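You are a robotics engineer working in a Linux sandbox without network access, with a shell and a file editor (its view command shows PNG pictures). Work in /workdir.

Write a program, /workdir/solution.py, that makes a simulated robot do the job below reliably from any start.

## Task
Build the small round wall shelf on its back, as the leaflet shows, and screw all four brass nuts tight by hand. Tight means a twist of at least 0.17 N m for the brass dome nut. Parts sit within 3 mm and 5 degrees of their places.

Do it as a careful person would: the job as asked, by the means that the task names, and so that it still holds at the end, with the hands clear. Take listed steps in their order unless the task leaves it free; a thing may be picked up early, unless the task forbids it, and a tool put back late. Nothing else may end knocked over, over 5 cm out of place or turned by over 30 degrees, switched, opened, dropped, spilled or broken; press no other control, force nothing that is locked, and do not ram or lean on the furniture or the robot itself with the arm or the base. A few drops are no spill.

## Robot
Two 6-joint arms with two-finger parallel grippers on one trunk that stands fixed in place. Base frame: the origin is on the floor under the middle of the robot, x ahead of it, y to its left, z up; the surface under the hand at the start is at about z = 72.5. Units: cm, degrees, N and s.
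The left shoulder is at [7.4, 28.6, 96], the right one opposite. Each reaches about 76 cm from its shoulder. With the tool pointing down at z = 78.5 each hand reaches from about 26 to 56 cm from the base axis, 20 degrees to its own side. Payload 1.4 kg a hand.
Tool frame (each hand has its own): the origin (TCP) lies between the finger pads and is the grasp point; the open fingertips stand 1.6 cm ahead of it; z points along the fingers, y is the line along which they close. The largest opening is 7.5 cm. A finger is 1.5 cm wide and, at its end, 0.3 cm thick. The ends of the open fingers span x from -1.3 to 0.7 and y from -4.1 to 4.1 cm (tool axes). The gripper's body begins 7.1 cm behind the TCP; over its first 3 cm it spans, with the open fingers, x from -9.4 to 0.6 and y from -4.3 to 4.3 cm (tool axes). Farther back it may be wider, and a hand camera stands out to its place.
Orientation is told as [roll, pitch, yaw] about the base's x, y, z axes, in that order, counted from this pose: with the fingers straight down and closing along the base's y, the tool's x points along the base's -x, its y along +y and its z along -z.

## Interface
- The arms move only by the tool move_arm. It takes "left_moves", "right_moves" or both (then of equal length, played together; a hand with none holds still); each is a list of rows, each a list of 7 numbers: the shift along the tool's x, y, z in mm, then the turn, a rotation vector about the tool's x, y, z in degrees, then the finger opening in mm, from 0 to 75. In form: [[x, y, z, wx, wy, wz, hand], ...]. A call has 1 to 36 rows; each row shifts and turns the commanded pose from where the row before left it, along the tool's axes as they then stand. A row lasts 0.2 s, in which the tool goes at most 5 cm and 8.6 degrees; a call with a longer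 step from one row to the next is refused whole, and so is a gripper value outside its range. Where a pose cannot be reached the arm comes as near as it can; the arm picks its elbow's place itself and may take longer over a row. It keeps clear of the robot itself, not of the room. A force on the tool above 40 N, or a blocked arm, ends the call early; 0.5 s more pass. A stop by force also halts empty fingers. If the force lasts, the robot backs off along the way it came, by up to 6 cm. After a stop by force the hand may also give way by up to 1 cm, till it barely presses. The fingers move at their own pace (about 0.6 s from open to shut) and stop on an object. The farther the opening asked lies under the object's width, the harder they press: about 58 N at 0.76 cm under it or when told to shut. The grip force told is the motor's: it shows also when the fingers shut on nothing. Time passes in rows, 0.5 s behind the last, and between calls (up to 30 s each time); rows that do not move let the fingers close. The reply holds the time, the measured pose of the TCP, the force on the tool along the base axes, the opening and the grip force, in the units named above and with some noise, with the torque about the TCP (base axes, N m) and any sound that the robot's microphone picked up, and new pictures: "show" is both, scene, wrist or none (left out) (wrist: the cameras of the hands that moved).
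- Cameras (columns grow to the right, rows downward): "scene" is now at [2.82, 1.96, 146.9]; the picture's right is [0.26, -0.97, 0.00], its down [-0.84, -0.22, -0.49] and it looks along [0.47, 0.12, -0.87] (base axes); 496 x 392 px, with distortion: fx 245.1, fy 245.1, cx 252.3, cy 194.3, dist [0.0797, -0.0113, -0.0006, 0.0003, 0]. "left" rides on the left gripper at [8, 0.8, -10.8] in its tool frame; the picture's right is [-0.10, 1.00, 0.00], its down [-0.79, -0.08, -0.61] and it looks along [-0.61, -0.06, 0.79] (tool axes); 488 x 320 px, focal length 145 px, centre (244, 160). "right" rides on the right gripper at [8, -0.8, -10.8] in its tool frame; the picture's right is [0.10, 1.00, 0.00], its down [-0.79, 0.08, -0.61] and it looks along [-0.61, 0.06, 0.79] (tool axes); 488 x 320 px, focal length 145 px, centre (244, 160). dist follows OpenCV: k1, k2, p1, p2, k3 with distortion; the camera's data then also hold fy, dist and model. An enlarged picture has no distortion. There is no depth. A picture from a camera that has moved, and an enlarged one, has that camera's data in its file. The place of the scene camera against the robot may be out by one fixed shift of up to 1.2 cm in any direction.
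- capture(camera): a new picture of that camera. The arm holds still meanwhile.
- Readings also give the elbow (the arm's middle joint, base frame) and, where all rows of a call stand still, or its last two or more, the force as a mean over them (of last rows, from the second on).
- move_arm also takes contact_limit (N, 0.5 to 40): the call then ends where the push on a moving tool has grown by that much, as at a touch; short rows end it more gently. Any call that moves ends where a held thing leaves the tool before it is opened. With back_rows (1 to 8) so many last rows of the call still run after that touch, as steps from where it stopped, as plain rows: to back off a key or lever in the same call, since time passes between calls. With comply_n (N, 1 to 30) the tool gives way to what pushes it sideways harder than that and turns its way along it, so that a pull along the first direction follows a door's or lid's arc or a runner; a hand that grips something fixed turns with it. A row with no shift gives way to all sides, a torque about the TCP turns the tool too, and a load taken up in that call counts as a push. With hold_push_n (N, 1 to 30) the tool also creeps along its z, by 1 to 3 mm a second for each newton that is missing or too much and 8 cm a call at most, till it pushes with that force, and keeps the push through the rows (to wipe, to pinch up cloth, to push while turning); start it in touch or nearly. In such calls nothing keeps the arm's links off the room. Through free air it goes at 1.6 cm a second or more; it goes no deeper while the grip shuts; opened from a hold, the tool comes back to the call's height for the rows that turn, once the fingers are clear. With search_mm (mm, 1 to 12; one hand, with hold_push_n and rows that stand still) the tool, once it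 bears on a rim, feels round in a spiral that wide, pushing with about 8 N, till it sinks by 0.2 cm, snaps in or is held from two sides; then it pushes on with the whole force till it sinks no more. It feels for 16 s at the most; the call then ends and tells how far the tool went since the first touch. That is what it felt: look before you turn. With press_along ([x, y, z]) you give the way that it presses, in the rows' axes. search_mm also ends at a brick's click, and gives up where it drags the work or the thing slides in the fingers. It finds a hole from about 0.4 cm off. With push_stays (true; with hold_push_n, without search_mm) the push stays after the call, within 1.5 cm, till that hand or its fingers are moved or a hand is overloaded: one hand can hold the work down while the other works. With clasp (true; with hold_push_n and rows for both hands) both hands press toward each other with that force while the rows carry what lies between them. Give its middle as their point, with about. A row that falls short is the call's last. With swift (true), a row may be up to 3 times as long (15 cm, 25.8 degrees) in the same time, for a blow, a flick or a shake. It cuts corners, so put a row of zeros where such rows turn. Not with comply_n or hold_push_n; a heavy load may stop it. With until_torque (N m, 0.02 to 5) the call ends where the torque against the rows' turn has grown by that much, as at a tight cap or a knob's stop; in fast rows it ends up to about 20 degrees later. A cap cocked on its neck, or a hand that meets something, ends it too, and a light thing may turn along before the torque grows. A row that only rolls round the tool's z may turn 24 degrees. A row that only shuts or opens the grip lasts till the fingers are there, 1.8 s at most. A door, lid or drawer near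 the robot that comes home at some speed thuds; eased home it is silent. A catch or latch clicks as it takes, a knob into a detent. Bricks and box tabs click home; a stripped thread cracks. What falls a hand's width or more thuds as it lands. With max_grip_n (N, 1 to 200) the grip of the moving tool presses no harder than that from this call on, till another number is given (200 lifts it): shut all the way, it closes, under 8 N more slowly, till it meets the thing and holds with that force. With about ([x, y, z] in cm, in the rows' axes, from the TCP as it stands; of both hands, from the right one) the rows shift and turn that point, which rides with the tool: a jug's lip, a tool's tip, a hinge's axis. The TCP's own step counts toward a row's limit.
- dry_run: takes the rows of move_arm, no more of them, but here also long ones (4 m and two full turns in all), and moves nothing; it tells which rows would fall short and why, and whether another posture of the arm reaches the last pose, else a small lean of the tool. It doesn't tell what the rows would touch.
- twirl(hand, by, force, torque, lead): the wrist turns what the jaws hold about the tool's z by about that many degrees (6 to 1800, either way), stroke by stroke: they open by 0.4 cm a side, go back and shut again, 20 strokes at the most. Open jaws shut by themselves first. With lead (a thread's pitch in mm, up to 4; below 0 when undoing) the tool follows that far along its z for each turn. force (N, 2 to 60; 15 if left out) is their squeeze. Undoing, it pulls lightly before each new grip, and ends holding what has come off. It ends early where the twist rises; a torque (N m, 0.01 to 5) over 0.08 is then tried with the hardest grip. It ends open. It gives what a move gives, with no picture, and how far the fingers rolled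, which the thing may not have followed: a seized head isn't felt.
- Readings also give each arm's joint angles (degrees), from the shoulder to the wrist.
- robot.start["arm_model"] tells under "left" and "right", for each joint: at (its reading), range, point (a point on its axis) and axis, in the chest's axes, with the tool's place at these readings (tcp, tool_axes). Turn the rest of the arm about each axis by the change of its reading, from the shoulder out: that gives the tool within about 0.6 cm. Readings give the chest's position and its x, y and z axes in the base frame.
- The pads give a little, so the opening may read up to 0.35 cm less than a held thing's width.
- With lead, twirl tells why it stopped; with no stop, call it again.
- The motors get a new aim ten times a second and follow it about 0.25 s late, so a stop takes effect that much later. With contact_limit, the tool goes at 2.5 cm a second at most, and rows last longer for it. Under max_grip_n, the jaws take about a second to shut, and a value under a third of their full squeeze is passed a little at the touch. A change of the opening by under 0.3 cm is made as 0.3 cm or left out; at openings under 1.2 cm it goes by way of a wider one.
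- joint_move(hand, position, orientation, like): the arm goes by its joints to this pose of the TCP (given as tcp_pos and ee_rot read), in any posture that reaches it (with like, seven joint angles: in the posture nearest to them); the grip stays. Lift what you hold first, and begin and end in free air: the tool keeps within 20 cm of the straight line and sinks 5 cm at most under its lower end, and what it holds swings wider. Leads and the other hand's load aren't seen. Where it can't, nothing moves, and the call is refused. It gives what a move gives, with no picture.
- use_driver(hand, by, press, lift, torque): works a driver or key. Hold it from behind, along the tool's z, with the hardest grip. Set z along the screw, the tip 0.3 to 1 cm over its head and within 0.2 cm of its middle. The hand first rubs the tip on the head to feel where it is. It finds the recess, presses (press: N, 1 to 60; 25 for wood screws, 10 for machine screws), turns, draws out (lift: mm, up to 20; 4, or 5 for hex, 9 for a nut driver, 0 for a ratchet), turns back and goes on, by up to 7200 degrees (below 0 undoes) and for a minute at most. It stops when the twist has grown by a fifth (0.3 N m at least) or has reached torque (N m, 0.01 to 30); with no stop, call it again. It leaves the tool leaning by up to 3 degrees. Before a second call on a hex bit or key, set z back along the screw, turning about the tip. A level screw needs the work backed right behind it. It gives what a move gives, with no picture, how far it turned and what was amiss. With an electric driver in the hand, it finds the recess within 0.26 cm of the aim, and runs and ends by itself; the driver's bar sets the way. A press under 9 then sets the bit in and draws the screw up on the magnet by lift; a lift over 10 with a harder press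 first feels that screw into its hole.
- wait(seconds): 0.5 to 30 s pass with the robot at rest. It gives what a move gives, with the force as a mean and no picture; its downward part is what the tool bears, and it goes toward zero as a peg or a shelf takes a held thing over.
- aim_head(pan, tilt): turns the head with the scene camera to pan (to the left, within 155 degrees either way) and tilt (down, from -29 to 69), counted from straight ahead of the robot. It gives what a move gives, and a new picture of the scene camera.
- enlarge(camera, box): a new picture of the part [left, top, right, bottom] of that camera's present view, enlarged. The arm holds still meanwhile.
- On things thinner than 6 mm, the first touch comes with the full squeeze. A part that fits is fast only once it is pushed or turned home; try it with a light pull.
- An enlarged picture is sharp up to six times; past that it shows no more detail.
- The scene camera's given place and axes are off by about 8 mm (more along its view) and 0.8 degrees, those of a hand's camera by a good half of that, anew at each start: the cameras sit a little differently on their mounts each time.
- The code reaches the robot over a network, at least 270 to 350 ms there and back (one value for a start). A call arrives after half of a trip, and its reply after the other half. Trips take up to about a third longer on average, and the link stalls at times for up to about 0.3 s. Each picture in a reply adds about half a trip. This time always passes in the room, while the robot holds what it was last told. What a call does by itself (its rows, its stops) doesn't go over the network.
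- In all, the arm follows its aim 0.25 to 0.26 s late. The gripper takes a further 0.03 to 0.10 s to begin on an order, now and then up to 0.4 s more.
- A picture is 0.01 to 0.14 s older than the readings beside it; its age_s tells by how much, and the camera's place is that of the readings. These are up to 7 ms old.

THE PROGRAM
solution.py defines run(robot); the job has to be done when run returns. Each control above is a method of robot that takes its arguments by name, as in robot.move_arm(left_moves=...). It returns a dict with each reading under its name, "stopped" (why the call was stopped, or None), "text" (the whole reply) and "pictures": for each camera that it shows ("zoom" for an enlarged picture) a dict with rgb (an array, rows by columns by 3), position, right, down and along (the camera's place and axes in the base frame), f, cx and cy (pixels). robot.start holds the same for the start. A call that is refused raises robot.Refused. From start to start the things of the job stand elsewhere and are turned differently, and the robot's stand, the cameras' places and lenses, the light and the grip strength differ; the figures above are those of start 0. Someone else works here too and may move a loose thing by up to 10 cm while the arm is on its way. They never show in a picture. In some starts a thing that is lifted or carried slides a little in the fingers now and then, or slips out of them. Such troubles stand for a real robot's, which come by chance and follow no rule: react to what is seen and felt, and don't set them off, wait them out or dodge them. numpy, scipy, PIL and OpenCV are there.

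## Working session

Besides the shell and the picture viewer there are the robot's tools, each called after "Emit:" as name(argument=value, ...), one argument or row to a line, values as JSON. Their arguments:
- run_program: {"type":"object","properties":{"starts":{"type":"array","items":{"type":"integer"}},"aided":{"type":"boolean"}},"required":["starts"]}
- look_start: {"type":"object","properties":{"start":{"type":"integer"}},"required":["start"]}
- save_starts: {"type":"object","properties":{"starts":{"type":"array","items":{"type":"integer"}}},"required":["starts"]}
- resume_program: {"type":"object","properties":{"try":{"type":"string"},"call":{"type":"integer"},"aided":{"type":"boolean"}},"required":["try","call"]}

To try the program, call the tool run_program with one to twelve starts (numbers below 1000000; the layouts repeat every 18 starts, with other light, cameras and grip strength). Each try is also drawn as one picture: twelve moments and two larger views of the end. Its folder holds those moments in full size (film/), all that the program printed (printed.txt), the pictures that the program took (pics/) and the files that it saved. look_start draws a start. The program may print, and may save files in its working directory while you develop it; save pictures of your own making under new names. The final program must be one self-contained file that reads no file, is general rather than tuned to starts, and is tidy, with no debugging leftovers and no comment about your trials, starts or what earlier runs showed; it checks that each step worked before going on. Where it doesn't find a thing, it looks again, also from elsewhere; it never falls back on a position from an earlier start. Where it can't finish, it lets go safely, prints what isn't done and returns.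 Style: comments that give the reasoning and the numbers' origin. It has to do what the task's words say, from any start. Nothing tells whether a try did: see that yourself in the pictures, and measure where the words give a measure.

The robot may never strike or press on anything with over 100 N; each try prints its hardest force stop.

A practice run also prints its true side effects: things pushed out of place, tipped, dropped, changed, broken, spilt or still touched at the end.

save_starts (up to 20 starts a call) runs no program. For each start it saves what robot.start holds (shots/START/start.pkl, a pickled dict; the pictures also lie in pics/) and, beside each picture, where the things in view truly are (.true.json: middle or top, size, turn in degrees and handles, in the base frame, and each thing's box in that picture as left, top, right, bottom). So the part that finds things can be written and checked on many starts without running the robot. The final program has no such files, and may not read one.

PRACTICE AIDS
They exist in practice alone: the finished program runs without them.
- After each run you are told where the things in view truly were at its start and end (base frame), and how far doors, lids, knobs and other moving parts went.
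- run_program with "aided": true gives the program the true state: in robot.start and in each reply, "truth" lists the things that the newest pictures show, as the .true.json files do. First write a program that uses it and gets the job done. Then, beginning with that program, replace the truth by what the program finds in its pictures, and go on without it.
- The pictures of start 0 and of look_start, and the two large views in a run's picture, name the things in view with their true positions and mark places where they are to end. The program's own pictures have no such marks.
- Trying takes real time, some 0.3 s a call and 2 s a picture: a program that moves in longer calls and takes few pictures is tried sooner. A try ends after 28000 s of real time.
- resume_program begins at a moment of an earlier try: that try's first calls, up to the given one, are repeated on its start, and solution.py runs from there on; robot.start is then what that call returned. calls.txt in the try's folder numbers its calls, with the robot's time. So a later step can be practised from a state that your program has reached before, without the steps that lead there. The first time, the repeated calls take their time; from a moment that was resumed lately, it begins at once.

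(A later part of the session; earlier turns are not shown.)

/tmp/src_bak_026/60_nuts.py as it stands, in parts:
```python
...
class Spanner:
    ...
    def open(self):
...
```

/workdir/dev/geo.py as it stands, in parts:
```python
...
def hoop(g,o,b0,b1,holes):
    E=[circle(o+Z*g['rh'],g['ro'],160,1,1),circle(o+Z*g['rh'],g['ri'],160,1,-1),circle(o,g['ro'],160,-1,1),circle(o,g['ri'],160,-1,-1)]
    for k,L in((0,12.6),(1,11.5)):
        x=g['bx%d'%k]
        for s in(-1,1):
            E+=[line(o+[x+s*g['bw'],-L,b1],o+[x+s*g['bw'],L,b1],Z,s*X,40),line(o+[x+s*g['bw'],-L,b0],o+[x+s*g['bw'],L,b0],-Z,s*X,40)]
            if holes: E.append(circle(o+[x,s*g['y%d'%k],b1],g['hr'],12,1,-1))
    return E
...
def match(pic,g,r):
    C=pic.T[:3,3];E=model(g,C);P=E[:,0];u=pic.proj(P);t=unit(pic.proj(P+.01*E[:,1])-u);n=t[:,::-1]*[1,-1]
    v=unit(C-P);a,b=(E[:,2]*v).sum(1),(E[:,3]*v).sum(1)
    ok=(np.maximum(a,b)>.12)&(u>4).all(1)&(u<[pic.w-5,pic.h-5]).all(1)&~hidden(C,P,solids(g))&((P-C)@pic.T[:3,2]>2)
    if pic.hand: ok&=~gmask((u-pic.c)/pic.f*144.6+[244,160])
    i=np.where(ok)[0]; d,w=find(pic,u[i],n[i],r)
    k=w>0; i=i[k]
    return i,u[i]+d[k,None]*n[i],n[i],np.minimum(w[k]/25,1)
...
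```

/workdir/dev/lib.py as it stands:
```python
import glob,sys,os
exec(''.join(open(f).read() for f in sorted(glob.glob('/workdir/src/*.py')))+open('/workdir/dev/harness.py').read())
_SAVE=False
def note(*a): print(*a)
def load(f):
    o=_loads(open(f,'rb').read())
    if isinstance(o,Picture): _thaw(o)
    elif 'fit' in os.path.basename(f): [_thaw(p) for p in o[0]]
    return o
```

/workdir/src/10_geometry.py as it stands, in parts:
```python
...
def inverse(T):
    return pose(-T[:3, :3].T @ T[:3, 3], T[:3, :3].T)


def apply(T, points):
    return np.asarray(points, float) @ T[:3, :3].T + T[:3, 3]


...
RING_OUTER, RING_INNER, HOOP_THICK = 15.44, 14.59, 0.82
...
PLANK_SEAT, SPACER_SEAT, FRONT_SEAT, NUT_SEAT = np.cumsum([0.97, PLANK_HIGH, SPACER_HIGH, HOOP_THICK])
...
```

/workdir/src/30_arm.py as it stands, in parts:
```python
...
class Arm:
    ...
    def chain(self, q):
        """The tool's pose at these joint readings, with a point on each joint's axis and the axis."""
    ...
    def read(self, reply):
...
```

```bash
cd /workdir && awk -F'[][ ]' '$2>=864 && $2<=872' runs/027_start51/notes.txt | grep -E "settle|step" | cut -c1-150 | head -8; cat > dev/t_link.py <<'E'
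exec(open('/workdir/dev/lib.py').read())
import re
def link_room(j,arm,q):
    T,pts,_=arm.chain(q)
    out=[]
    for a,b in ((pts[1],pts[2]),(pts[2],pts[3]),(pts[3],pts[4])):
        P=np.linspace(a,b,15)
        L=apply(inverse(j.hoop.T),P); r=np.hypot(L[:,0],L[:,1])
        d=np.hypot(np.maximum(r-RING_OUTER,0),np.maximum(L[:,2]-NUT_SEAT,0))
        out.append(d.min())
    return np.round(out,1),np.round(pts[2],0),np.round(pts[3],0)
for d in sorted(glob.glob('/workdir/runs/027_start*')):
    cks=sorted(glob.glob(d+'/ck*.pkl'))
    j,_=load(cks[7])
    res=[]
    for l in open(d+'/notes.txt'):
        m=re.match(r'\[(\d+) .*?\] travel (\w+) \[(.*?)\]',l)
        if m:
            q=np.array(m.group(3).split(),float); arm=j.left if m.group(2)=='left' else j.right
            r=link_room(j,arm,q); res.append((r[0].min(),int(m.group(1)),m.group(2),q.round(0),r))
    res.sort(key=lambda x:x[0]); print(d[-7:],j.hoop.T[:2,3]); seen=0
    for x in res[:2]: print('    ',*x)
E
python3 dev/t_link.py; python3 - <<'E'
import pickle
s=pickle.load(open('/workdir/shots/16/start.pkl','rb'))
print(s['arm_model']['left'])
E
```

```text
[864 1625s 3244]    settle [-0.21  0.11 -1.82  0.25  0.23 -0.5 ]
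[865 1628s 3258]       step [ 0.    0.    4.36 -4.84 -0.37 -0.06] got [-0.03 -1.2   2.3  -2.41 -0.    0.06]
[865 1628s 3258]    settle [-0.33  0.28 -2.02  1.39  0.85 -0.56]
[866 1630s 3267]       step [ 0.18  0.    4.72 -4.84  0.22  0.22] got [ 0.14 -1.76  3.53 -3.89  0.43  0.04]
[866 1630s 3267]    settle [-0.48  0.58 -2.27  3.03  2.22 -0.63]
[867 1632s 3279]       step [ 0.01  3.15 -1.63  1.3  -0.34 -0.  ] got [-0.05  1.38 -2.44  2.68 -0.12 -0.02]
[867 1632s 3279]    settle [-0.35  0.32 -1.92  1.67  1.31 -0.62]
[868 1634s 3294]       step [ 0.04  2.43 -0.71 -0.01 -0.33 -0.16] got [ 0.07  0.86 -1.51  1.5  -0.03 -0.11]
start36 [45.5   9.75]
     13.3 1281 right [ 31.  21. 131.  10.  90.  -1.] (array([39.7, 21.1, 13.3]), array([ 16., -24., 121.]), array([ 30., -15., 102.]))
     14.5 364 right [ 31.  17. 136.   3.  90.  -1.] (array([39.8, 22.3, 14.5]), array([ 14., -25., 121.]), array([ 28., -16., 102.]))
start37 [50.49  3.74]
     8.1 1837 left [ 29.  55.  79.  18. 124.  44.] (array([27.8, 12.6,  8.1]), array([ 27.,  19., 111.]), array([46.,  8., 99.]))
     8.2 1832 left [ 29.  55.  78.  18. 124.  44.] (array([27.7, 12.7,  8.2]), array([ 27.,  19., 111.]), array([46.,  8., 99.]))
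start38 [54.65  2.91]
     12.0 457 right [ 27.  26. 125.  12.  90.  -2.] (array([41.6, 20.2, 12. ]), array([ 18., -24., 120.]), array([ 33., -16., 101.]))
     12.7 1072 left [54. 64. 54. 45. 87.  0.] (array([28.4, 17.3, 12.7]), array([ 21.,   9., 108.]), array([ 36., -10., 102.]))
start39 [40.69  4.49]
     8.6 292 right [ 41.  18. 138.  27.  93. -64.] (array([33. , 16.9,  8.6]), array([ 14., -23., 121.]), array([ 25., -13., 101.]))
     11.6 923 right [ 25.  16. 138.  16.  89.  -2.] (array([33.1, 19.2, 11.6]), array([ 14., -26., 121.]), array([ 29., -19., 102.]))
start40 [34.32  9.3 ]
     3.9 1230 right [34. 52. 85. 66. 79. 30.] (array([27.7, 12.2,  3.9]), array([ 25., -17., 112.]), array([42., -5., 98.]))
     8.4 1287 right [ 42.  29. 116.  43.  99. 101.] (array([32. , 16.3,  8.4]), array([ 17., -20., 119.]), array([ 31.,  -7., 102.]))
start41 [40.6 10.7]
     11.6 577 right [ 46.  17. 136.  17.  88. -25.] (array([37.3, 20. , 11.6]), array([ 13., -23., 121.]), array([ 24., -11., 102.]))
     13.9 660 right [ 39.  13. 141.   6.  87. -13.] (array([37.3, 22. , 13.9]), array([ 12., -25., 122.]), array([ 25., -15., 102.]))
start42 [50.68  9.24]
     11.8 311 right [ 30.  29. 118.  18.  89.   1.] (array([41.6, 19.8, 11.8]), array([ 19., -22., 119.]), array([ 35., -13., 102.]))
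     12.9 422 left [52. 46. 86. 25. 91. -1.] (array([30.5, 17.3, 12.9]), array([ 19.,  13., 114.]), array([ 33.,  -4., 102.]))
start45 [45.17  4.08]
     11.8 341 right [ 27.  17. 136.  11.  84. -16.] (array([35.9, 19.7, 11.8]), array([ 15., -25., 121.]), array([ 29., -18., 102.]))
     11.8 1006 right [ 27.  17. 136.  13.  80. -31.] (array([35.9, 19.7, 11.8]), array([ 15., -26., 121.]), array([ 30., -18., 102.]))
start47 [35.06 -2.26]
     4.4 330 right [ 20.  29. 139.  38. 105. -29.] (array([24.9, 11.2,  4.4]), array([ 20., -25., 119.]), array([ 30., -21.,  97.]))
     14.3 328 right [  1.  14. 140.  39.  94. -16.] (array([25.3, 20.2, 14.3]), array([ 14., -30., 122.]), array([ 31., -30., 102.]))
start50 [43.89 -3.37]
     10.4 280 right [ 18.  14. 144.   3.  76. -32.] (array([30.6, 17.9, 10.4]), array([ 14., -27., 122.]), array([ 28., -23., 101.]))
     11.7 290 left [63. 60. 61. 33. 87. -4.] (array([26.5, 15.8, 11.7]), array([ 17.,   8., 109.]), array([ 28., -13., 102.]))
start51 [33.7   4.78]
     8.4 1543 left [ 17.  33. 110.  35.  80.  84.] (array([22.4, 15.6,  8.4]), array([ 22.,  25., 118.]), array([ 40.,  20., 102.]))
     8.4 1544 left [ 17.  33. 110.  35.  80.  84.] (array([22.4, 15.6,  8.4]), array([ 22.,  25., 118.]), array([ 40.,  20., 102.]))
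start52 [36.49 14.05]
     14.0 260 left [49. 56. 73.  6. 91.  3.] (array([18.1, 14.1, 14. ]), array([ 22.,  12., 111.]), array([ 36.,  -5., 100.]))
     16.0 263 left [ 52.  67.  51.  28. 100.  18.] (array([16.4, 16. , 16.4]), array([ 22.,   9., 106.]), array([ 37., -10., 100.]))
{'at': [44.01, 16.13, 0.0, 91.68, 71.64, 89.18, 43.27], 'range': [[-148.0, 173.0], [-88.0, 118.0], [0.0, 0.0], [2.0, 175.0], [-88.0, 88.0], [2.0, 178.0], [-118.0, 118.0]], 'point': [[6.0, 30.0, -4.09], [7.44, 28.61, 0.0], [7.44, 28.61, 0.0], [12.71, 23.51, 25.36], [30.81, 6.03, 23.58], [33.7, 3.24, 16.21], [30.85, 5.92, 12.65]], 'axis': [[0.0, 0.0, -1.0], [0.6948, 0.7192, 0.0], [0.0, 0.0, 0.0], [0.6948, 0.7192, 0.0], [0.6948, 0.7192, 0.0], [0.7192, -0.6948, 0.0095], [0.0031, 0.0169, 0.9999]], 'slides': [False, False, False, False, False, False, False], 'tcp': [26.41, 5.76, -0.44], 'tool_axes': [[-0.9999, 0.0129, 0.0029], [0.0129, 0.9998, -0.017], [-0.0031, -0.0169, -0.9999]]}
```

```bash
cd /workdir && show(){ awk -F'[][ ]' -v a=$2 -v b=$3 '$2>=a && $2<=b' runs/027_start$1/notes.txt | grep -v -E "$4" | cut -c1-${5:-175}; }; echo == 40; show 40 1268 1280 "settle|step|FOLLOW| fit" 130; show 40 1360 1392 "step|FOLLOW" | tail -24; echo == 47; n=$(grep TROUBLE runs/027_start47/notes.txt | head -1 | sed 's/^\[\([0-9]*\).*/\1/'); show 47 $((n-40)) $((n+45)) "settle|step|FOLLOW| fit"
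```

```text
== 40
[1276 2369s 5329] STOPPED stopped in row 4 (left hand): the force on the tool passed its limit at 41 N (the readings are from afte
[1277 2371s 5349] STOPPED stopped in row 5 (left hand): the force on the tool passed its limit at 44 N (the readings are from afte
[1278 2373s 5374] width 0.0
[1362 2588s 5719] fit1362_430 1.0s 0.71/1156 0.57/44 0.94/1696 0.62/201 0.92/514 0.22/459 1.00/13 0.81/47 1.00/3 0.86/118 | [-0.13 -0.12  0.14  0.24 -0.07 -0.14] [-0.05  0.01 
[1364 2595s 5726]    settle [ 0.86 -0.03 -0.29 -0.4  -3.06  0.01]
[1365 2598s 5729]    settle [ 0.1  -0.07 -0.19 -0.8  -0.98  0.17]
[1366 2599s 5730]    settle [-0.11 -0.   -0.04 -0.37 -0.13  0.18]
[1367 2600s 5732]    settle [ 0.07 -0.05 -0.02 -0.38 -0.48  0.11]
[1368 2602s 5734]    settle [-0.02 -0.02 -0.03 -0.29 -0.34  0.06]
[1370 2602s 5736] fit1370_431 0.4s 0.74/731 0.90/902 0.79/146 0.88/209 0.21/256 0.75/32 0.86/70 | [-0.03 -0.07  0.    0.05  0.03 -0.2 ] [ 0.   -0.    0.01 -0.04  0.08  0.01] [
[1370 2602s 5737]    settle [ 0.    0.06 -0.03 -0.27 -0.41  0.29]
[1370 2602s 5737]    settle [ 0.    0.06 -0.03 -0.27 -0.41  0.29]
[1371 2605s 5739]    settle [ 0.    0.04 -0.03 -0.42 -0.38  0.37]
[1372 2606s 5741]    settle [ 0.02  0.04 -0.03 -0.44 -0.42  0.62]
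[1373 2608s 5742]    settle [ 0.02  0.02 -0.04 -0.44 -0.41  0.64]
[1375 2608s 5745] fit1375_432 0.4s 0.71/726 0.90/885 0.67/149 0.93/200 0.20/256 0.72/32 0.92/64 | [ 0.01 -0.    0.    0.02  0.01  0.04] [-0.   -0.    0.01  0.02  0.04 -0.  ] [
[1375 2608s 5745]    settle [ 0.01  0.02 -0.04 -0.41 -0.41  0.62]
[1375 2608s 5745] pre [ 0.01  0.02 -0.04 -0.41 -0.41  0.62] bias [-0.06 -0.34 -0.15 -0.46  0.3   0.09]
[1378 2612s 5756] fit1378_433 0.4s 0.74/699 0.89/804 0.70/147 0.88/187 0.18/264 0.66/32 0.77/70 | [ 0.01 -0.02  0.02 -0.   -0.01 -0.04] [ 0.01 -0.   -0.    0.03  0.12 -0.  ] [
[1378 2612s 5756] DIP to 0.8 push 2 [0.33] rel [ 0.03  0.03  0.71  1.7  -0.63] lack [ 0.03  0.85  0.73 -0.45 -0.17 -0.07]
[1379 2624s 5800] STROKE True [-0.04  0.04  0.02] [ 16.72  -8.98 134.38  55.3   78.67 -89.27]
[1382 2624s 5807] fit1382_434 1.0s 0.84/1182 0.87/1249 0.28/151 0.65/215 0.65/563 0.75/12 0.00/3 0.83/36 0.86/49 0.48/27 0.83/78 | [-0.03 -0.08 -0.03  0.08  0.33  0.01] [ 0.02
[1382 2624s 5808] NUT turned 179 yaw -104 gap 0.62 w 2.2 hand off [ 0.02 -0.   -0.27] hoop [-0.07 -0.05  0.04] [36.09 20.85] 33.3
[1388 2634s 5823] fit1388_435 1.0s 0.73/1153 0.91/1441 0.71/139 0.42/50 0.90/450 0.22/485 1.00/10 0.83/47 0.83/198 | [ 0.01 -0.09  0.09  0.01 -0.17 -0.34] [ 0.04 -0.02 -0.04 -
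[1388 2634s 5823] NUT turned 179 yaw 74 gap 0.55 w 4.2 hand off [-0.04  0.04 -0.  ] hoop [-0.02  0.02  0.39] [36.06 20.87] 33.7
[1388 2634s 5823]    settle [ 0.05 -0.05  0.   -0.2  -0.14  0.78]
[1390 2651s 5878] STROKE True [-0.16 -0.29  0.02] [ 18.35  -8.17 133.41  56.18  80.17 -87.37]
== 47
[992 1822s 3663] STROKE True [-0.04  0.11  0.07] [ 52.53  56.2   42.09  67.6  110.53  60.52]
[995 1822s 3670] NUT turned 717 yaw -11 gap 0.41 w 2.4 hand off [-0.04  0.03  0.07] hoop [-0.04  0.01 -0.22] [34.89 -2.45] -1.9
[1002 1834s 3693] NUT turned 717 yaw 108 gap 0.43 w 4.2 hand off [ 0.1  -0.22 -0.27] hoop [ 0.04 -0.01  0.25] [34.93 -2.46] -1.7
[1008 1847s 3718] STOPPED stopped in row 11 (right hand): the torque grew by the amount asked; the commanded pose is now the measured one [] [48.83 45.39 64.28 43.9  85.89 -3.
[1008 1847s 3718] STROKE False [ 0.11  0.12 -0.13] [48.83 45.39 64.28 43.9  85.89 -3.62]
[1011 1847s 3727] NUT turned 774 yaw 53 gap 0.42 w 2.3 hand off [ 0.01 -0.06 -0.6 ] hoop [-0.16 -0.    0.05] [34.77 -2.46] -1.6
[1017 1855s 3745] NUT turned 774 yaw 84 gap 0.40 w 4.3 hand off [-0.14 -0.43 -0.97] hoop [ 0.05 -0.01  0.12] [34.83 -2.47] -1.5
[1023 1867s 3758] TWIST 1 twist 0.07 friction 0.10 w 2.38
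[1024 1869s 3763] TWIST 5 twist 0.03 friction 0.10 w 2.38
[1025 1870s 3770] TWIST 8 twist 0.12 friction 0.10 w 2.38
[1026 1872s 3779] TWIST 10 twist 0.49 friction 0.10 w 2.41
[1031 1875s 3797] NUT turned 784 yaw 66 gap 0.40 w 4.2 hand off [-0.02 -0.22 -1.76] hoop [-0.04  0.01  0.12] [34.79 -2.46] -1.4
[1031 1875s 3797] TROUBLE the far left nut Trouble('the nut is stuck above the hoop')
[1031 1875s 3797] travel right [-57.7  19.   82.   77.   90.  -17. ] room 2.8
[1034 1886s 3804] AGAIN 0.87 [34.78 -2.43 73.4 ] -1.3618563736339346 was [34.79 -2.46] -1.4000462791802706
[1036 1886s 3807] SHOWS nut (0, 1) 0.90 [ 5.09 11.2  13.13]
[1036 1886s 3807] travel right [49.6  44.25 58.2  50.22 88.69  0.69] room 2.1
[1040 1896s 3814] NUT turned 784 yaw 49 gap 0.41 w 4.2 hand off [-0.48  0.05  3.49] hoop [-0.01 -0.02 -0.16] [34.77 -2.44] -1.5
[1047 1907s 3823] NUT turned 784 yaw 108 gap 0.38 w 4.2 hand off [ 0.01 -0.07  0.39] hoop [ 0.02 -0.01  0.2 ] [34.79 -2.45] -1.3
[1053 1926s 3859] STROKE True [ 0.36 -0.14  0.06] [ 52.83  57.15  40.01  69.34 111.1   61.2 ]
[1056 1926s 3865] NUT turned 903 yaw -12 gap 0.42 w 2.4 hand off [ 0.1  -0.    0.23] hoop [-0.02 -0.   -0.28] [34.77 -2.46] -1.6
[1063 1937s 3882] NUT turned 903 yaw 108 gap 0.35 w 4.2 hand off [ 0.21  0.15 -0.05] hoop [0.04 0.01 0.22] [34.81 -2.45] -1.3
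[1065 1950s 3918] STROKE True [-0.07  0.03  0.06] [ 52.57  57.02  40.92  68.33 110.36  60.67]
[1068 1950s 3925] NUT turned 1023 yaw -11 gap 0.38 w 2.2 hand off [ 0.14 -0.01 -0.09] hoop [-0.02  0.   -0.3 ] [34.79 -2.45] -1.6
[1074 1960s 3941] NUT turned 1023 yaw 108 gap 0.32 w 4.2 hand off [-0.07 -0.1   0.11] hoop [0.03 0.   0.26] [34.82 -2.45] -1.4
[1076 1971s 3970] STROKE True [ 0.2  -0.17  0.08] [ 52.66  56.68  41.29  68.29 110.24  60.28]
```

```bash
cd /workdir && cat > dev/zs.py <<'E'
import sys,re,glob,numpy as np
Z={'stroke':[], 'swing':[], 'tight':[]}; D=[]
for d in sorted(glob.glob('/workdir/runs/%s_start*'%sys.argv[1])):
    last=''; ev=[]; tw=[]; sz=None; free=True
    for l in open(d+'/notes.txt'):
        m=re.match(r'\[(\d+) (\d+)s \d+\] +(\S+)',l)
        if not m: continue
        k=m.group(3)
        if k=='settle': sz=-float(l.split('[')[2].split()[2])
        if k=='STROKE': free='True' in l
        if k=='TWIST': tw.append(l.split()[6])
        if k=='NUT':
            r=re.search(r'turned (\S+) yaw (\S+) gap (\S+) w (\S+) hand off \[(.*?)\]',l)
            off=np.array(r.group(5).split(),float)
            ph='stroke' if last=='STROKE' else 'tight' if last=='TWIST' else 'swing'
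            if off[2]<2: Z[ph].append(off)
            if ph=='stroke' and float(r.group(1))>200: D.append((sz,off[2]))
            if ph=='stroke' and not free: ev.append('stop@%s(g%s z%.2f)'%(r.group(1),r.group(3),off[2]))
            if ph=='tight': ev.append('T[%s]g%s'%(' '.join(tw),r.group(3))); tw=[]
        if k=='CHECKPOINT' and 'nut' in l: ev.append('\n     ')
        if k in('NUT','STROKE','TWIST','TROUBLE'): last=k
    print(d[-7:],' '.join(ev).rstrip()[:1100])
for k,v in Z.items():
    v=np.array(v)
    if len(v): print(k,len(v),'z pct',np.percentile(v[:,2],[0,1,5,25,50,75,95,100]).round(2),'xy pct',np.percentile(np.hypot(v[:,0],v[:,1]),[50,90,99,100]).round(2))
D=np.array(D)
if len(D): print('before',np.percentile(D[:,0],[0,1,5,50,95,100]).round(2),'change',np.percentile(D[:,1]-D[:,0],[0,1,5,25,50,75,95,100]).round(2))
E
python3 dev/zs.py 027
```

```text
start36 stop@2019(g0.04 z-0.18) T[0.38]g0.01 
      stop@2142(g0.01 z-0.14) T[0.02 0.01 0.03 0.00 0.02 0.10 0.10]g0.02 stop@2191(g0.05 z-0.08) T[0.10 0.29 0.28 0.22 0.26 0.49]g0.04 
      stop@2150(g0.01 z-0.03) T[0.02 -0.05 -0.15 0.05 0.07 0.06 0.23 0.07]g0.03 stop@2180(g0.04 z-0.16) T[0.50]g0.03 
      stop@2142(g0.01 z-0.00) T[0.08 -0.05 -0.14 0.03 0.18 0.22 0.31 0.37]g0.04 
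      T[0.41]g0.03 
      T[0.22 0.09 0.02 -0.10 0.09 0.40]g0.02 
      T[0.07 0.28 0.32 0.31 0.32 0.72]g0.08
start37 stop@1422(g0.20 z-0.16) T[0.16 0.04 0.02 0.01 0.02 0.08 0.12 0.13 0.15 0.17 0.21 0.22]g0.25 stop@2058(g-0.01 z-1.32) T[0.19 0.05 0.04 0.07 0.03 0.06 0.07]g0.07 stop@2241(g0.08 z0.05) T[0.28 0.56]g0.03 
      stop@2185(g0.04 z-0.04) T[0.28 0.35]g0.12 
      stop@1286(g0.26 z-0.21) T[0.04 0.06 0.03 0.05 0.03 0.02 0.08]g0.24 stop@2206(g0.01 z0.03) T[0.22 0.23 0.32 0.42]g-0.00
start38 stop@235(g0.54 z-0.00) T[0.31 0.80]g0.49 stop@619(g0.46 z-0.80) T[0.31 0.77]g0.45
start39 stop@2173(g0.04 z-0.05) T[0.24 0.22 0.26 0.33 0.48]g0.05 
      stop@2148(g0.09 z-0.15) T[0.03 0.03 0.13 0.16 0.22 0.32 0.35]g0.08 
      stop@2168(g0.04 z-0.03) T[0.24 0.31 0.39]g-0.02 
      stop@1899(g0.04 z-0.09) T[0.02 0.07 0.48]g0.07 
      T[0.32 0.11 0.15 0.10 0.13 0.11 0.10]g-0.03 stop@2202(g0.06 z-0.03) T[0.25 0.61]g-0.01 
      T[0.41]g0.07 
      T[0.15 0.32 0.43]g0.06
start40 stop@2163(g0.01 z0.15) T[0.19 0.28 0.47]g-0.04 
      stop@2173(g-0.00 z-0.08) T[0.11 0.14 0.19 0.28 0.30 0.39]g-0.01 
      stop@1977(g0.09 z-0.58) T[-0.01 0.01 -0.01 0.02 0.05 -0.02 0.00]g0.13 stop@2368(g0.01 z-0.10) T[0.14 0.18 0.28 0.31 0.36]g0.02 
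      stop@2151(g0.07 z0.07) T[0.23 0.30 0.37]g0.08 
      T[0.25 0.10 0.06 0.34 0.49]g0.04 
      T[0.34 0.66]g0.01
start41 stop@2146(g0.02 z-0.05) stop@2174(g0.04 z-0.16) T[0.11 0.05 0.07 0.07 0.38]g0.03 
      stop@2182(g0.05 z0.17) T[0.05 0.02 0.24 0.30 0.38]g0.05 
      stop@2203(g0.06 z0.01) T[0.21 0.10 0.02 -0.04 0.18 0.27 0.38]g0.01 
      stop@2284(g-0.02 z-0.00) T[0.22 0.35]g-0.01 
      T[0.20 0.45]g0.05 
      T[-0.07 -0.02 0.15 0.33 0.43]g0.05 
      T[-0.07 0.05 0.23 0.38]g0.02
start42 stop@1162(g0.31 z-0.48) T[0.07 0.09 0.11 0.12 0.18 0.09 0.12 0.12 0.13 0.10]g0.26 stop@1217(g0.28 z-0.48) stop@1890(g0.09 z-0.97)
start45 stop@2170(g0.02 z-0.17) T[0.46]g0.00 
      stop@2163(g0.06 z-0.16) T[0.16 0.33 0.39]g0.03
start47 stop@2141(g0.02 z-0.01) T[-0.08 0.07 0.16 0.16 0.21 0.23 0.28 0.30 0.29 0.38]g0.08 
      stop@2150(g0.07 z0.00) T[0.13 0.18 0.21 0.29 0.33 0.26 0.13 0.03]g0.07 stop@2188(g0.02 z0.09) T[0.32 0.43]g0.07 
      stop@774(g0.42 z-0.60) T[0.07 0.03 0.12 0.49]g0.40 stop@2174(g0.05 z-0.10) T[0.10 0.37]g0.00 
      stop@2347(g-0.01 z0.21) T[0.17 0.39]g0.00 
      T[0.14 0.16 0.32 0.77]g0.02 
      T[0.34 0.51]g0.05 
      T[0.07 0.06 0.07 0.07 0.13 0.11 0.13 0.11]g0.06 stop@2204(g0.02 z-0.09) T[0.05 0.02 0.04 0.34 0.59]g0.05
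start50 stop@275(g0.54 z-0.07) stop@378(g0.54 z0.01) T[0.21 0.52]g0.54 stop@628(g0.43 z-0.20) T[0.05 0.05 0.07 0.08 0.08 0.02 0.05]g0.38 stop@939(g0.35 z0.16) stop@1192(g0.29 z-0.27) T[0.04 0.07 0.08 0.03 0.05 0.06 0.04]g0.26 stop@2166(g0.04 z-0.13) T[0.07 0.14 0.14 0.17 0.16 0.14 0.12 0.11]g0.01 stop@2205(g-0.02 z-0.13) T[0.10 0.13 0.07 0.09 0.11 0.07 0.11]g0.02 stop@2234(g0.02 z0.12) T[0.07 0.06 -0.01 0.05 0.10 0.04 0.08]g0.02 stop@2261(g0.01 z0.20) T[0.08 0.12 0.10 0.12 0.10 0.15 0.13 0.15 0.54]g0.03 
      stop@2150(g0.07 z-0.26) T[0.12 0.10 0.19 0.21 0.31 0.41]g-0.02 
      stop@2150(g0.06 z0.00) T[0.18 0.24 0.30 0.37]g0.09 
      stop@2150(g-0.03 z-0.03) T[0.19 0.28 0.38]g0.09 
      T[0.33 0.40]g0.08 
      T[0.32 0.40]g-0.00 
      T[0.12 0.01 -0.01 0.33 0.59]g0.01
start51 stop@2133(g-0.02 z-0.03) T[-0.07 0.04 0.04 0.05 0.12 0.26 0.52]g0.03 
      stop@2166(g-0.01 z0.07) T[0.23 0.28 0.35]g0.04
start52 
stroke 529 z pct [-1.32 -0.48 -0.22 -0.1  -0.02  0.06  0.17  0.73] xy pct [0.09 0.2  0.35 0.42]
swing 574 z pct [-1.6  -0.88 -0.42 -0.12  0.03  0.16  0.78  1.9 ] xy pct [0.2  0.42 0.95 3.95]
tight 67 z pct [-2.66 -2.24 -1.54 -0.38 -0.14 -0.06  0.23  0.94] xy pct [0.21 0.43 0.71 0.81]
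before [-1.1  -0.46 -0.19  0.02  0.17  0.67] change [-0.7  -0.17 -0.11 -0.05 -0.03  0.01  0.07  1.3 ]
```

```bash
cd /workdir && cat dev/harness.py; for r in 023 024 025; do echo == $r; grep -v -E "settle|step|FOLLOW| fit" runs/${r}_start16/notes.txt | tail -32 | cut -c1-200; done
```

```text
# ======== DEV HARNESS
import pickle as _pk, time as _time, io as _io, os as _os, traceback as _tb, base64 as _b64, zlib as _zl
np.set_printoptions(precision=2, suppress=True, linewidth=200)
class _P(_pk.Pickler):
    def persistent_id(s, o):
        if isinstance(o, _Robot): return 'robot'
        if isinstance(o, type) and globals().get(o.__name__) is o and o.__module__ == Frame.__module__: return 'class:' + o.__name__
    def reducer_override(s, o):
        if type(o).__module__ == Frame.__module__ and not isinstance(o, type) and hasattr(o, '__dict__') and not callable(o):
            d = dict(o.__dict__)
            if isinstance(o, Picture): d['image'] = cv2.imencode('.png', o.image.astype(np.uint8))[1]
            return object.__new__, (type(o),), d
        return NotImplemented
class _U(_pk.Unpickler):
    robot = None
    def persistent_load(s, k): return s.robot if k == 'robot' else globals()[k[6:]]
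def _dumps(o):
    b = _io.BytesIO(); _P(b, 4).dump(o); return b.getvalue()
def _loads(b, robot=None):
    u = _U(_io.BytesIO(b)); u.robot = robot; return u.load()
def _thaw(p):
    if p.image.ndim < 3: p.image = cv2.imdecode(p.image, 1).astype(np.float32)
    return p
def _overlay(pictures, bodies, others, before=None):
    ims = []
    for p in pictures:
        im = cv2.resize(p.image.astype(np.uint8)[..., ::-1], None, fx=2, fy=2, interpolation=cv2.INTER_CUBIC)
        for o in outlines([p], bodies, others):
            _, px, n = o.place(); off, st = p.nearest_edges(px, n, 2)
            for u, d, s in zip(px, off, st):
                cv2.circle(im, (int(round((u[0] * 2 + .5) * 4)), int(round((u[1] * 2 + .5) * 4))), 4, (0, 255, 0) if abs(d) < 1 and s > 3.5 else (0, 0, 255), -1, cv2.LINE_AA, 2)
        ims.append(np.pad(im, ((0, 784 - im.shape[0]), (0, 0), (0, 0))))
    return np.hstack(ims)
class _Robot:
    def __init__(s, r, calls=0):
        s.r = r; s.start = r.start; s.Refused = r.Refused; s.calls = calls; s.t = r.start.get('t', 0); s.truth = r.start.get('truth'); s.log = open('calls.log', 'a'); s.last = r.start
    def __getattr__(s, k):
        f = getattr(s.r, k)
        def g(**a):
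            s.calls += 1; r = f(**a); s.t = r.get('t', s.t)
            if 't' in r: s.last = r
            if r.get('truth'): s.truth = r['truth']
            s.log.write('#%d %s %s\n%s\n' % (s.calls, k, {x: (len(v) if 'moves' in x else v) for x, v in a.items()}, r['text'])); s.log.flush()
            return r
        return g
_T0 = _time.time(); _R = None; _nfit = [0]; _fit = fit; _SAVE = True
def note(*a):
    with open('notes.txt', 'a') as f: print('[%d %.0fs %.0f]' % (_R.calls, _R.t, _time.time() - _T0) if _R else '', *a, file=f)
def fit(pictures, bodies, free, others=(), coarse=True):
    if not _SAVE: return _fit(pictures, bodies, free, others, coarse)
    _nfit[0] += 1; name = 'fit%04d_%03d' % (_R.calls if _R else 0, _nfit[0])
    open(name + '.pkl', 'wb').write(_dumps((pictures, bodies, free, list(others), coarse)))
    before = [f.local for f in free]; t = _time.process_time()
    r = _fit(pictures, bodies, free, others, coarse)
    note(name, '%.1fs' % (_time.process_time() - t), ' '.join('%.2f/%d' % r[b] for b in bodies if r[b][1]), '|', *[twist_between(b, f.local) / [1, 1, 1, DEG, DEG, DEG] for b, f in zip(before, free)][:3])
    cv2.imwrite(name + '.jpg', _overlay(pictures, bodies, others), [1, 85])
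    return r
_photo = Cell.photo
def _photo2(self, *a, **k):
    p = _photo(self, *a, **k); open('pic%04d.pkl' % _R.calls, 'wb').write(_dumps(p)); return p
Cell.photo = _photo2
def dlog(a, path, way, cmd, free):
    if _R: _pk.dump((a.side, path[0], path[-1], way, cmd, a.q, a.load_torque(a.q), a.load, free, path[max(0, len(path) - 5)]), open('follow.pkl', 'ab'))
def checkpoint(job, name):
    open('ck%04d.pkl' % _R.calls, 'wb').write(_dumps((job, _R.calls))); note('CHECKPOINT', name)
def truth(word):
    t = _R.truth or []
    return [(x['centre'], x['yaw'], x['tilt']) for x in (t['things'] if isinstance(t, dict) else t) if word in x['name']]
_CK = None
def run(robot):
    global _R
    _R = _Robot(robot); job = None
    if _CK:
        def dist(c): return sum(abs(a.q - np.array(robot.start[a.side + '_joint angles'])[a.JOINTS]).sum() for a in c[0].arms)
        job, _R.calls = min((_loads(open(f, 'rb').read(), _R) for f in _CK), key=dist); note('RESUMED %.2f' % dist((job, 0)))
        if 'upgrade' in globals(): upgrade(job)
    try: dev_run(_R, job)
    except Exception: print(_tb.format_exc()); note(_tb.format_exc())
== 023
[272 447s 8] travel left [ -16.66   32.54  109.37   35.93  101.36 -103.91] room 2.1 3
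[278 458s 17] width 1.47
[279 458s 18] grip is [-0.12 -0.   -0.11  0.26  0.07  0.02]
[282 462s 24] grip is [-0.1   0.01 -0.11  0.31 -0.05 -0.03] bias [-0.15 -0.64 -0.34  0.07  0.04 -0.08]
[282 462s 24] travel left [ 33.99  34.57  79.72  69.68  99.59 -52.47] room 2.6 19
[293 481s 43] pre [-0.02 -0.04 -0.07  0.23  0.14 -0.1 ] bias [-0.02 -0.78 -0.01  0.08  0.19 -0.01]
[296 484s 50] DIP to 0.9 push 4 [0.3  0.28 0.23 0.22] rel [-0.04  0.09  0.05  0.29  0.09] lack [ 0.01  1.12 -0.03  0.   -0.05 -0.01]
[299 488s 59] DIP to 0.9 push 8 [1.15 0.71 0.75 0.38] rel [-0.03  0.09  1.16  1.7   0.02] lack [-0.12  0.04  0.16  0.29 -0.11  0.03]
[302 492s 68] SLIDE to 1.3 push 4 [0.91 0.73 0.85 0.69] rel [-0.02  0.04  0.48  0.23 -0.02] lack [ 0.08  0.32  0.54 -0.85  0.07  0.05]
[305 495s 77] SLIDE to 1.6 push 4 [1.58 1.59 1.64 1.65] rel [-0.03  0.01 -0.04 -0.29 -0.14] lack [ 0.01  0.05 -0.17  0.09  0.1   0.05]
[308 499s 86] SLIDE to 2.1 push 4 [1.6  1.61 1.68 1.69] rel [-0.02  0.02 -0.03 -0.38 -0.11] lack [-0.02  0.7   0.01 -0.41 -0.13  0.03]
[311 502s 96] SLIDE to 2.1 push 8 [1.61 1.62 1.63 1.64] rel [-0.03  0.02 -0.02 -0.08 -0.19] lack [-0.31  0.65  0.02 -0.35 -0.14 -0.01]
[314 506s 107] SLIDE to 2.1 push 12 [1.67 1.69 1.65 1.67] rel [-0.03  0.01 -0.03  0.1  -0.16] lack [-0.11  0.52  0.08 -0.49 -0.17  0.11]
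[316 510s 115] CHECKPOINT front
[316 510s 116] stances right (1, -1) {0: (10, 57), 5: (8, 57), 10: (5, 57), 15: (2, 57), 20: (0, 57), 25: (2, 57), 30: (5, 57)}
[317 510s 116] loose n0.94(45.3,-24.4) n0.92(31.7,-25.5) n0.92(38.7,-25.6) n0.69(16.8,-20.3)
[317 510s 117] travel left [-57.7  19.   82.   77.   90.  -17. ] room 2.8 21
[318 518s 119] travel right [  9.02  31.86 104.99  25.29  90.57  -4.09] room 2.5 13
[320 522s 122] loose n0.89(45.2,-24.2) n0.92(31.7,-25.5) n0.92(38.7,-25.6) n0.69(16.8,-20.3)
[320 522s 122] identify nut 0.94 tilt 0 [ 45.29 -24.2   74.02] [0. 0. 1.]
[320 522s 122] direct right yaw 8 lean 20 cost 0
[320 522s 122] travel right [  9.41  31.92 113.41  11.95  90.64  -4.11] room 3.3 6
[329 538s 140] width 2.26
[330 538s 141] in hand [ 0.13 -0.01  1.34] height 0.03 tilt 0.5
[331 541s 143] CHECKPOINT nut
[331 541s 143] travel right [59.21 20.01 96.42 37.11 90.74 -3.08] room 2.6 19
[342 558s 161] pre [-0.03  0.02  0.01 -0.65  0.99 -0.05] bias [ 0.04 -0.13 -0.08 -0.04  0.34 -0.22]
[342 558s 161] CHECKPOINT lined
[345 562s 168] DIP to 0.9 push 0 [0.1] rel [-0.   -0.05  0.43 -0.97  0.09] lack [-0.03  1.09 -0.04  0.02  0.03  0.05]
[348 565s 178] DIP to 0.9 push 2 [0.31] rel [ 0.08  0.05  0.2  -0.92  0.1 ] lack [-0.04  0.77  0.06  0.25  0.   -0.02]
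[348 565s 178] CHECKPOINT dipped
[348 565s 178] []
== 024
[367 601s 214] back [([28.4, 4.6, 87.6], -27.0, 0)] depth [0.31] tilt 0.9 handyaw 65.1 F [-1.4, -0.4, -0.4] [-0.03, 0.02, -0.04] w 3.54 0.2 None off [ 0.03  0.01 -0.23]
[368 604s 218] width 2.3
[371 610s 234] turned 2 True [([28.4, 4.6, 87.5], -161.0, 0)] depth [0.27] tilt 1.0 handyaw -64.4 F [0.2, -0.9, 0.4] [-0.03, -0.02, 0.04] w 2.24 52.6 None off [ 0.09 -0.01 -0.24]
[376 620s 245] back [([28.4, 4.6, 87.5], -161.0, 0)] depth [0.42] tilt 1.6 handyaw 64.9 F [1.2, 3.0, 0.0] [-0.07, 0.03, -0.01] w 3.54 0.0 None off [ 0.03  0.04 -0.21]
[377 624s 250] width 2.3
[380 630s 267] turned 3 True [([28.4, 4.6, 87.5], 65.0, 0)] depth [0.42] tilt 1.2 handyaw -64.6 F [-1.9, -3.1, -0.2] [0.01, 0.01, 0.08] w 2.26 53.5 None off [ 0.12 -0.01 -0.22]
[384 642s 280] width 2.32
[387 649s 299] turned 4 True [([28.4, 4.6, 87.4], -66.0, 0)] depth [0.38] tilt 1.0 handyaw -64.8 F [0.0, 2.2, 2.1] [-0.14, 0.1, 0.03] w 2.3 53.4 None off [ 0.12 -0.02 -0.34]
[391 661s 312] width 2.35
[394 668s 330] turned 5 True [([28.4, 4.6, 87.4], 163.0, 0)] depth [0.49] tilt 0.7 handyaw -64.3 F [1.5, 2.8, 2.3] [-0.28, 0.18, 0.07] w 2.34 53.0 None off [ 0.1  -0.01 -0.23]
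[398 680s 343] width 2.37
[401 688s 363] turned 6 True [([28.4, 4.6, 87.4], 33.0, 0)] depth [0.51] tilt 0.4 handyaw -64.8 F [1.7, 2.2, 2.3] [-0.08, 0.07, 0.04] w 2.37 52.8 None off [ 0.24 -0.03 -0.37]
[405 700s 374] width 2.38
[408 709s 396] turned 7 True [([28.3, 4.6, 87.3], -96.0, 0)] depth [0.5] tilt 0.6 handyaw -64.7 F [0.3, -1.4, -0.7] [-0.01, -0.03, 0.06] w 2.38 52.9 None off [ 0.04 -0.   -0.45]
[412 721s 409] width 2.37
[415 729s 429] turned 8 True [([28.3, 4.6, 87.3], 135.0, 0)] depth [0.6] tilt 0.9 handyaw -64.9 F [0.8, 2.4, 0.8] [0.2, 0.08, 0.03] w 2.37 52.6 None off [-0.04  0.01 -0.4 ]
[419 741s 442] width 2.32
[422 748s 462] turned 9 True [([28.3, 4.6, 87.3], 13.0, 0)] depth [0.61] tilt 1.0 handyaw -64.8 F [0.8, 2.7, 1.3] [-0.27, 0.02, -0.04] w 2.22 52.9 None off [ 0.34 -0.05 -0.37]
[426 760s 477] width 2.24
[429 766s 496] turned 10 True [([28.3, 4.6, 87.2], -118.0, 0)] depth [0.64] tilt 1.0 handyaw -64.4 F [-0.3, -0.3, 0.2] [-0.21, 0.14, 0.0] w 2.22 52.9 None off [ 0.16 -0.02 -0.48]
[433 777s 511] width 2.29
[436 784s 533] turned 11 True [([28.3, 4.6, 87.2], 108.0, 0)] depth [0.72] tilt 0.6 handyaw -64.5 F [-1.0, -2.5, -0.3] [-0.14, 0.07, 0.03] w 2.24 52.7 None off [ 0.07 -0.   -0.54]
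[440 796s 549] width 2.3
[443 802s 571] turned 12 True [([28.3, 4.6, 87.2], -27.0, 0)] depth [0.68] tilt 0.9 handyaw -64.9 F [-0.2, -1.8, 0.3] [0.25, -0.16, 0.04] w 2.24 52.5 None off [ 0.13 -0.01 -0.73]
[448 816s 588] width 2.29
[451 822s 609] turned 13 True [([28.3, 4.6, 87.1], -161.0, 0)] depth [0.81] tilt 1.0 handyaw -64.8 F [0.1, -0.5, 0.2] [-0.07, 0.07, 0.06] w 2.26 52.9 None off [ 0.21 -0.02 -0.51]
[455 834s 624] width 2.3
[458 841s 644] turned 14 True [([28.3, 4.6, 87.1], 66.0, 0)] depth [0.78] tilt 0.7 handyaw -64.8 F [0.8, 0.2, 0.6] [-0.11, 0.08, 0.02] w 2.27 52.9 None off [ 0.15 -0.01 -0.69]
[462 852s 659] width 2.34
[465 858s 679] turned 15 True [([28.3, 4.6, 87.0], -65.0, 0)] depth [0.84] tilt 0.8 handyaw -64.4 F [0.0, 0.9, 0.9] [-0.24, 0.08, 0.08] w 2.32 53.7 None off [ 0.15 -0.02 -0.76]
[469 870s 694] width 2.37
[469 870s 694] CHECKPOINT end
== 025
right_tcp_pos: [28.
[415 735s 445] turned 2151 False [[87.0, 176.0]] yaw 51.5 Mz -0.26 tau [ 0.35  0.16  0.73  0.6  -0.14  0.36] lag [0. 0. 0.] w 2.22 [] off [-0.09  0.19 -0.66]
[415 735s 445] CHECKPOINT touch
[417 737s 453] cmd 48.5 [[87.0, 176.0]] yaw 51.6 Mz 0.07 tau [ 0.17  0.18  0.99  0.63 -0.06 -0.  ] lag [-0.72  1.3   2.87] w 2.22 [] off [-0.08  0.17 -0.68]
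[419 739s 462] cmd 45.5 [[87.0, 174.0]] yaw 49.7 Mz 0.26 tau [-0.19 -0.63 -0.99 -0.64  0.1  -0.38] lag [-1.52  1.49  4.01] w 2.22 [] off [-0.06  0.17 -0.65]
[421 740s 470] cmd 42.5 [[87.0, 172.0]] yaw 46.6 Mz 0.32 tau [-0.27 -2.31 -3.24 -1.79  0.16 -0.61] lag [-2.01  1.64  3.92] w 2.22 [] off [-0.05  0.18 -0.65]
[423 742s 478] cmd 39.5 [[87.0, 169.0]] yaw 43.9 Mz 0.39 tau [-0.45 -1.74 -3.03 -1.78  0.17 -0.64] lag [-2.4   1.72  4.12] w 2.22 [] off [-0.06  0.18 -0.64]
[425 744s 486] cmd 36.5 [[87.0, 167.0]] yaw 41.1 Mz 0.42 tau [-0.78 -1.94 -3.36 -1.91  0.27 -0.68] lag [-2.31  1.79  4.26] w 2.22 [] off [-0.05  0.19 -0.65]
[427 746s 494] cmd 33.5 [[87.0, 164.0]] yaw 38.6 Mz 0.47 tau [-0.01 -1.43 -2.69 -1.63  0.03 -0.66] lag [-2.56  1.98  4.83] w 2.22 [] off [-0.04  0.19 -0.65]
[429 748s 502] cmd 30.5 [[87.0, 162.0]] yaw 35.5 Mz 0.47 tau [-0.7  -1.42 -2.11 -1.14  0.18 -0.61] lag [-1.98  1.93  4.67] w 2.22 [] off [-0.03  0.21 -0.66]
[431 750s 510] cmd 27.5 [[87.0, 160.0]] yaw 33.4 Mz 0.59 tau [ 0.13 -1.54 -2.89 -1.75 -0.06 -0.76] lag [-2.49  2.2   5.56] w 2.22 [] off [-0.05  0.2  -0.63]
[433 752s 519] cmd 24.5 [[87.0, 158.0]] yaw 30.4 Mz 0.64 tau [-0.44 -1.98 -3.29 -1.83  0.11 -0.82] lag [-1.96  2.25  5.5 ] w 2.22 [] off [-0.05  0.23 -0.63]
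[435 754s 528] cmd 21.5 [[87.0, 156.0]] yaw 27.6 Mz 0.69 tau [-0.   -1.8  -2.95 -1.62 -0.09 -0.79] lag [-2.2   2.11  5.64] w 2.22 [] off [-0.04  0.24 -0.62]
[437 755s 538] cmd 18.5 [[87.0, 154.0]] yaw 25.2 Mz 0.74 tau [-0.29 -1.89 -3.17 -1.75  0.04 -0.87] lag [-2.04  2.36  6.21] w 2.24 [] off [-0.02  0.25 -0.63]
[439 757s 546] cmd 15.5 [[87.0, 152.0]] yaw 22.3 Mz 0.8 tau [-0.1  -1.49 -2.61 -1.42 -0.   -0.89] lag [-1.74  2.39  6.3 ] w 2.26 [] off [ 0.    0.26 -0.63]
[441 759s 554] cmd 12.5 [[87.0, 151.0]] yaw 19.2 Mz 0.78 tau [-0.18 -1.35 -2.5  -1.41 -0.   -0.86] lag [-1.71  2.44  6.18] w 2.26 [] off [ 0.    0.29 -0.63]
[443 761s 562] cmd 9.5 [[87.0, 150.0]] yaw 16.4 Mz 0.81 tau [-0.46 -1.82 -3.24 -1.79  0.09 -0.92] lag [-1.55  2.55  6.35] w 2.27 [] off [ 0.04  0.32 -0.62]
[445 763s 570] cmd 4.5 [[87.0, 150.0]] yaw 10.9 Mz 0.77 tau [ 0.02 -1.11 -2.33 -1.35 -0.14 -0.78] lag [-1.26  2.67  5.87] w 2.32 [] off [ 0.09  0.42 -0.63]
[447 765s 577] cmd -0.5 [[87.0, 149.0]] yaw 5.5 Mz 0.62 tau [-0.14 -1.89 -3.39 -1.89 -0.05 -0.65] lag [-0.87  2.39  5.44] w 2.35 [] off [ 0.18  0.51 -0.62]
[449 766s 584] cmd -5.5 [[87.0, 149.0]] yaw -2.3 Mz 0.14 tau [ 0.06 -0.67 -1.99 -1.34 -0.17 -0.07] lag [-0.31  1.75  2.84] w 2.26 [] off [ 0.36  0.61 -0.59]
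[450 769s 591] STOPPED stopped in row 3 (right hand): the held thing left the tool; the commanded pose is now the measured one t: 768.6
left_tcp_pos: [22.2, 57.99, 98.44]
left_ee_rot: [1.0, -2.3, 40.7]
left_wrist_force: [-0.2, -0.1, -0.6]
left_mean force: [0.22, -0.19, -0.37]
left_moment: [0.03, 0.07, 0.0]
left_width: 3.98
left_gripper_force: 0.1
left_joint angles: [-57.5, 18.3, 0.0, 81.9, 77.3, 90.3, -16.8]
left_elbow: [11
[451 769s 592] cmd -10.5 [[87.0, 149.0]] yaw -7.6 Mz 0.0 tau [-0.48 -0.45 -0.17  0.07  0.19 -0.05] lag [0. 0. 0.] w 0.0 [] off [ 1.05  1.38 -0.27]
[454 772s 594] open [[87.0, 149.0]] yaw -7.6 Mz -0.03 tau [-0.23  0.57  1.36  0.9   0.08 -0.  ] lag [-0.01  0.06 -0.2 ] w 4.16 [] off [ 1.11  1.38 -0.28]
```

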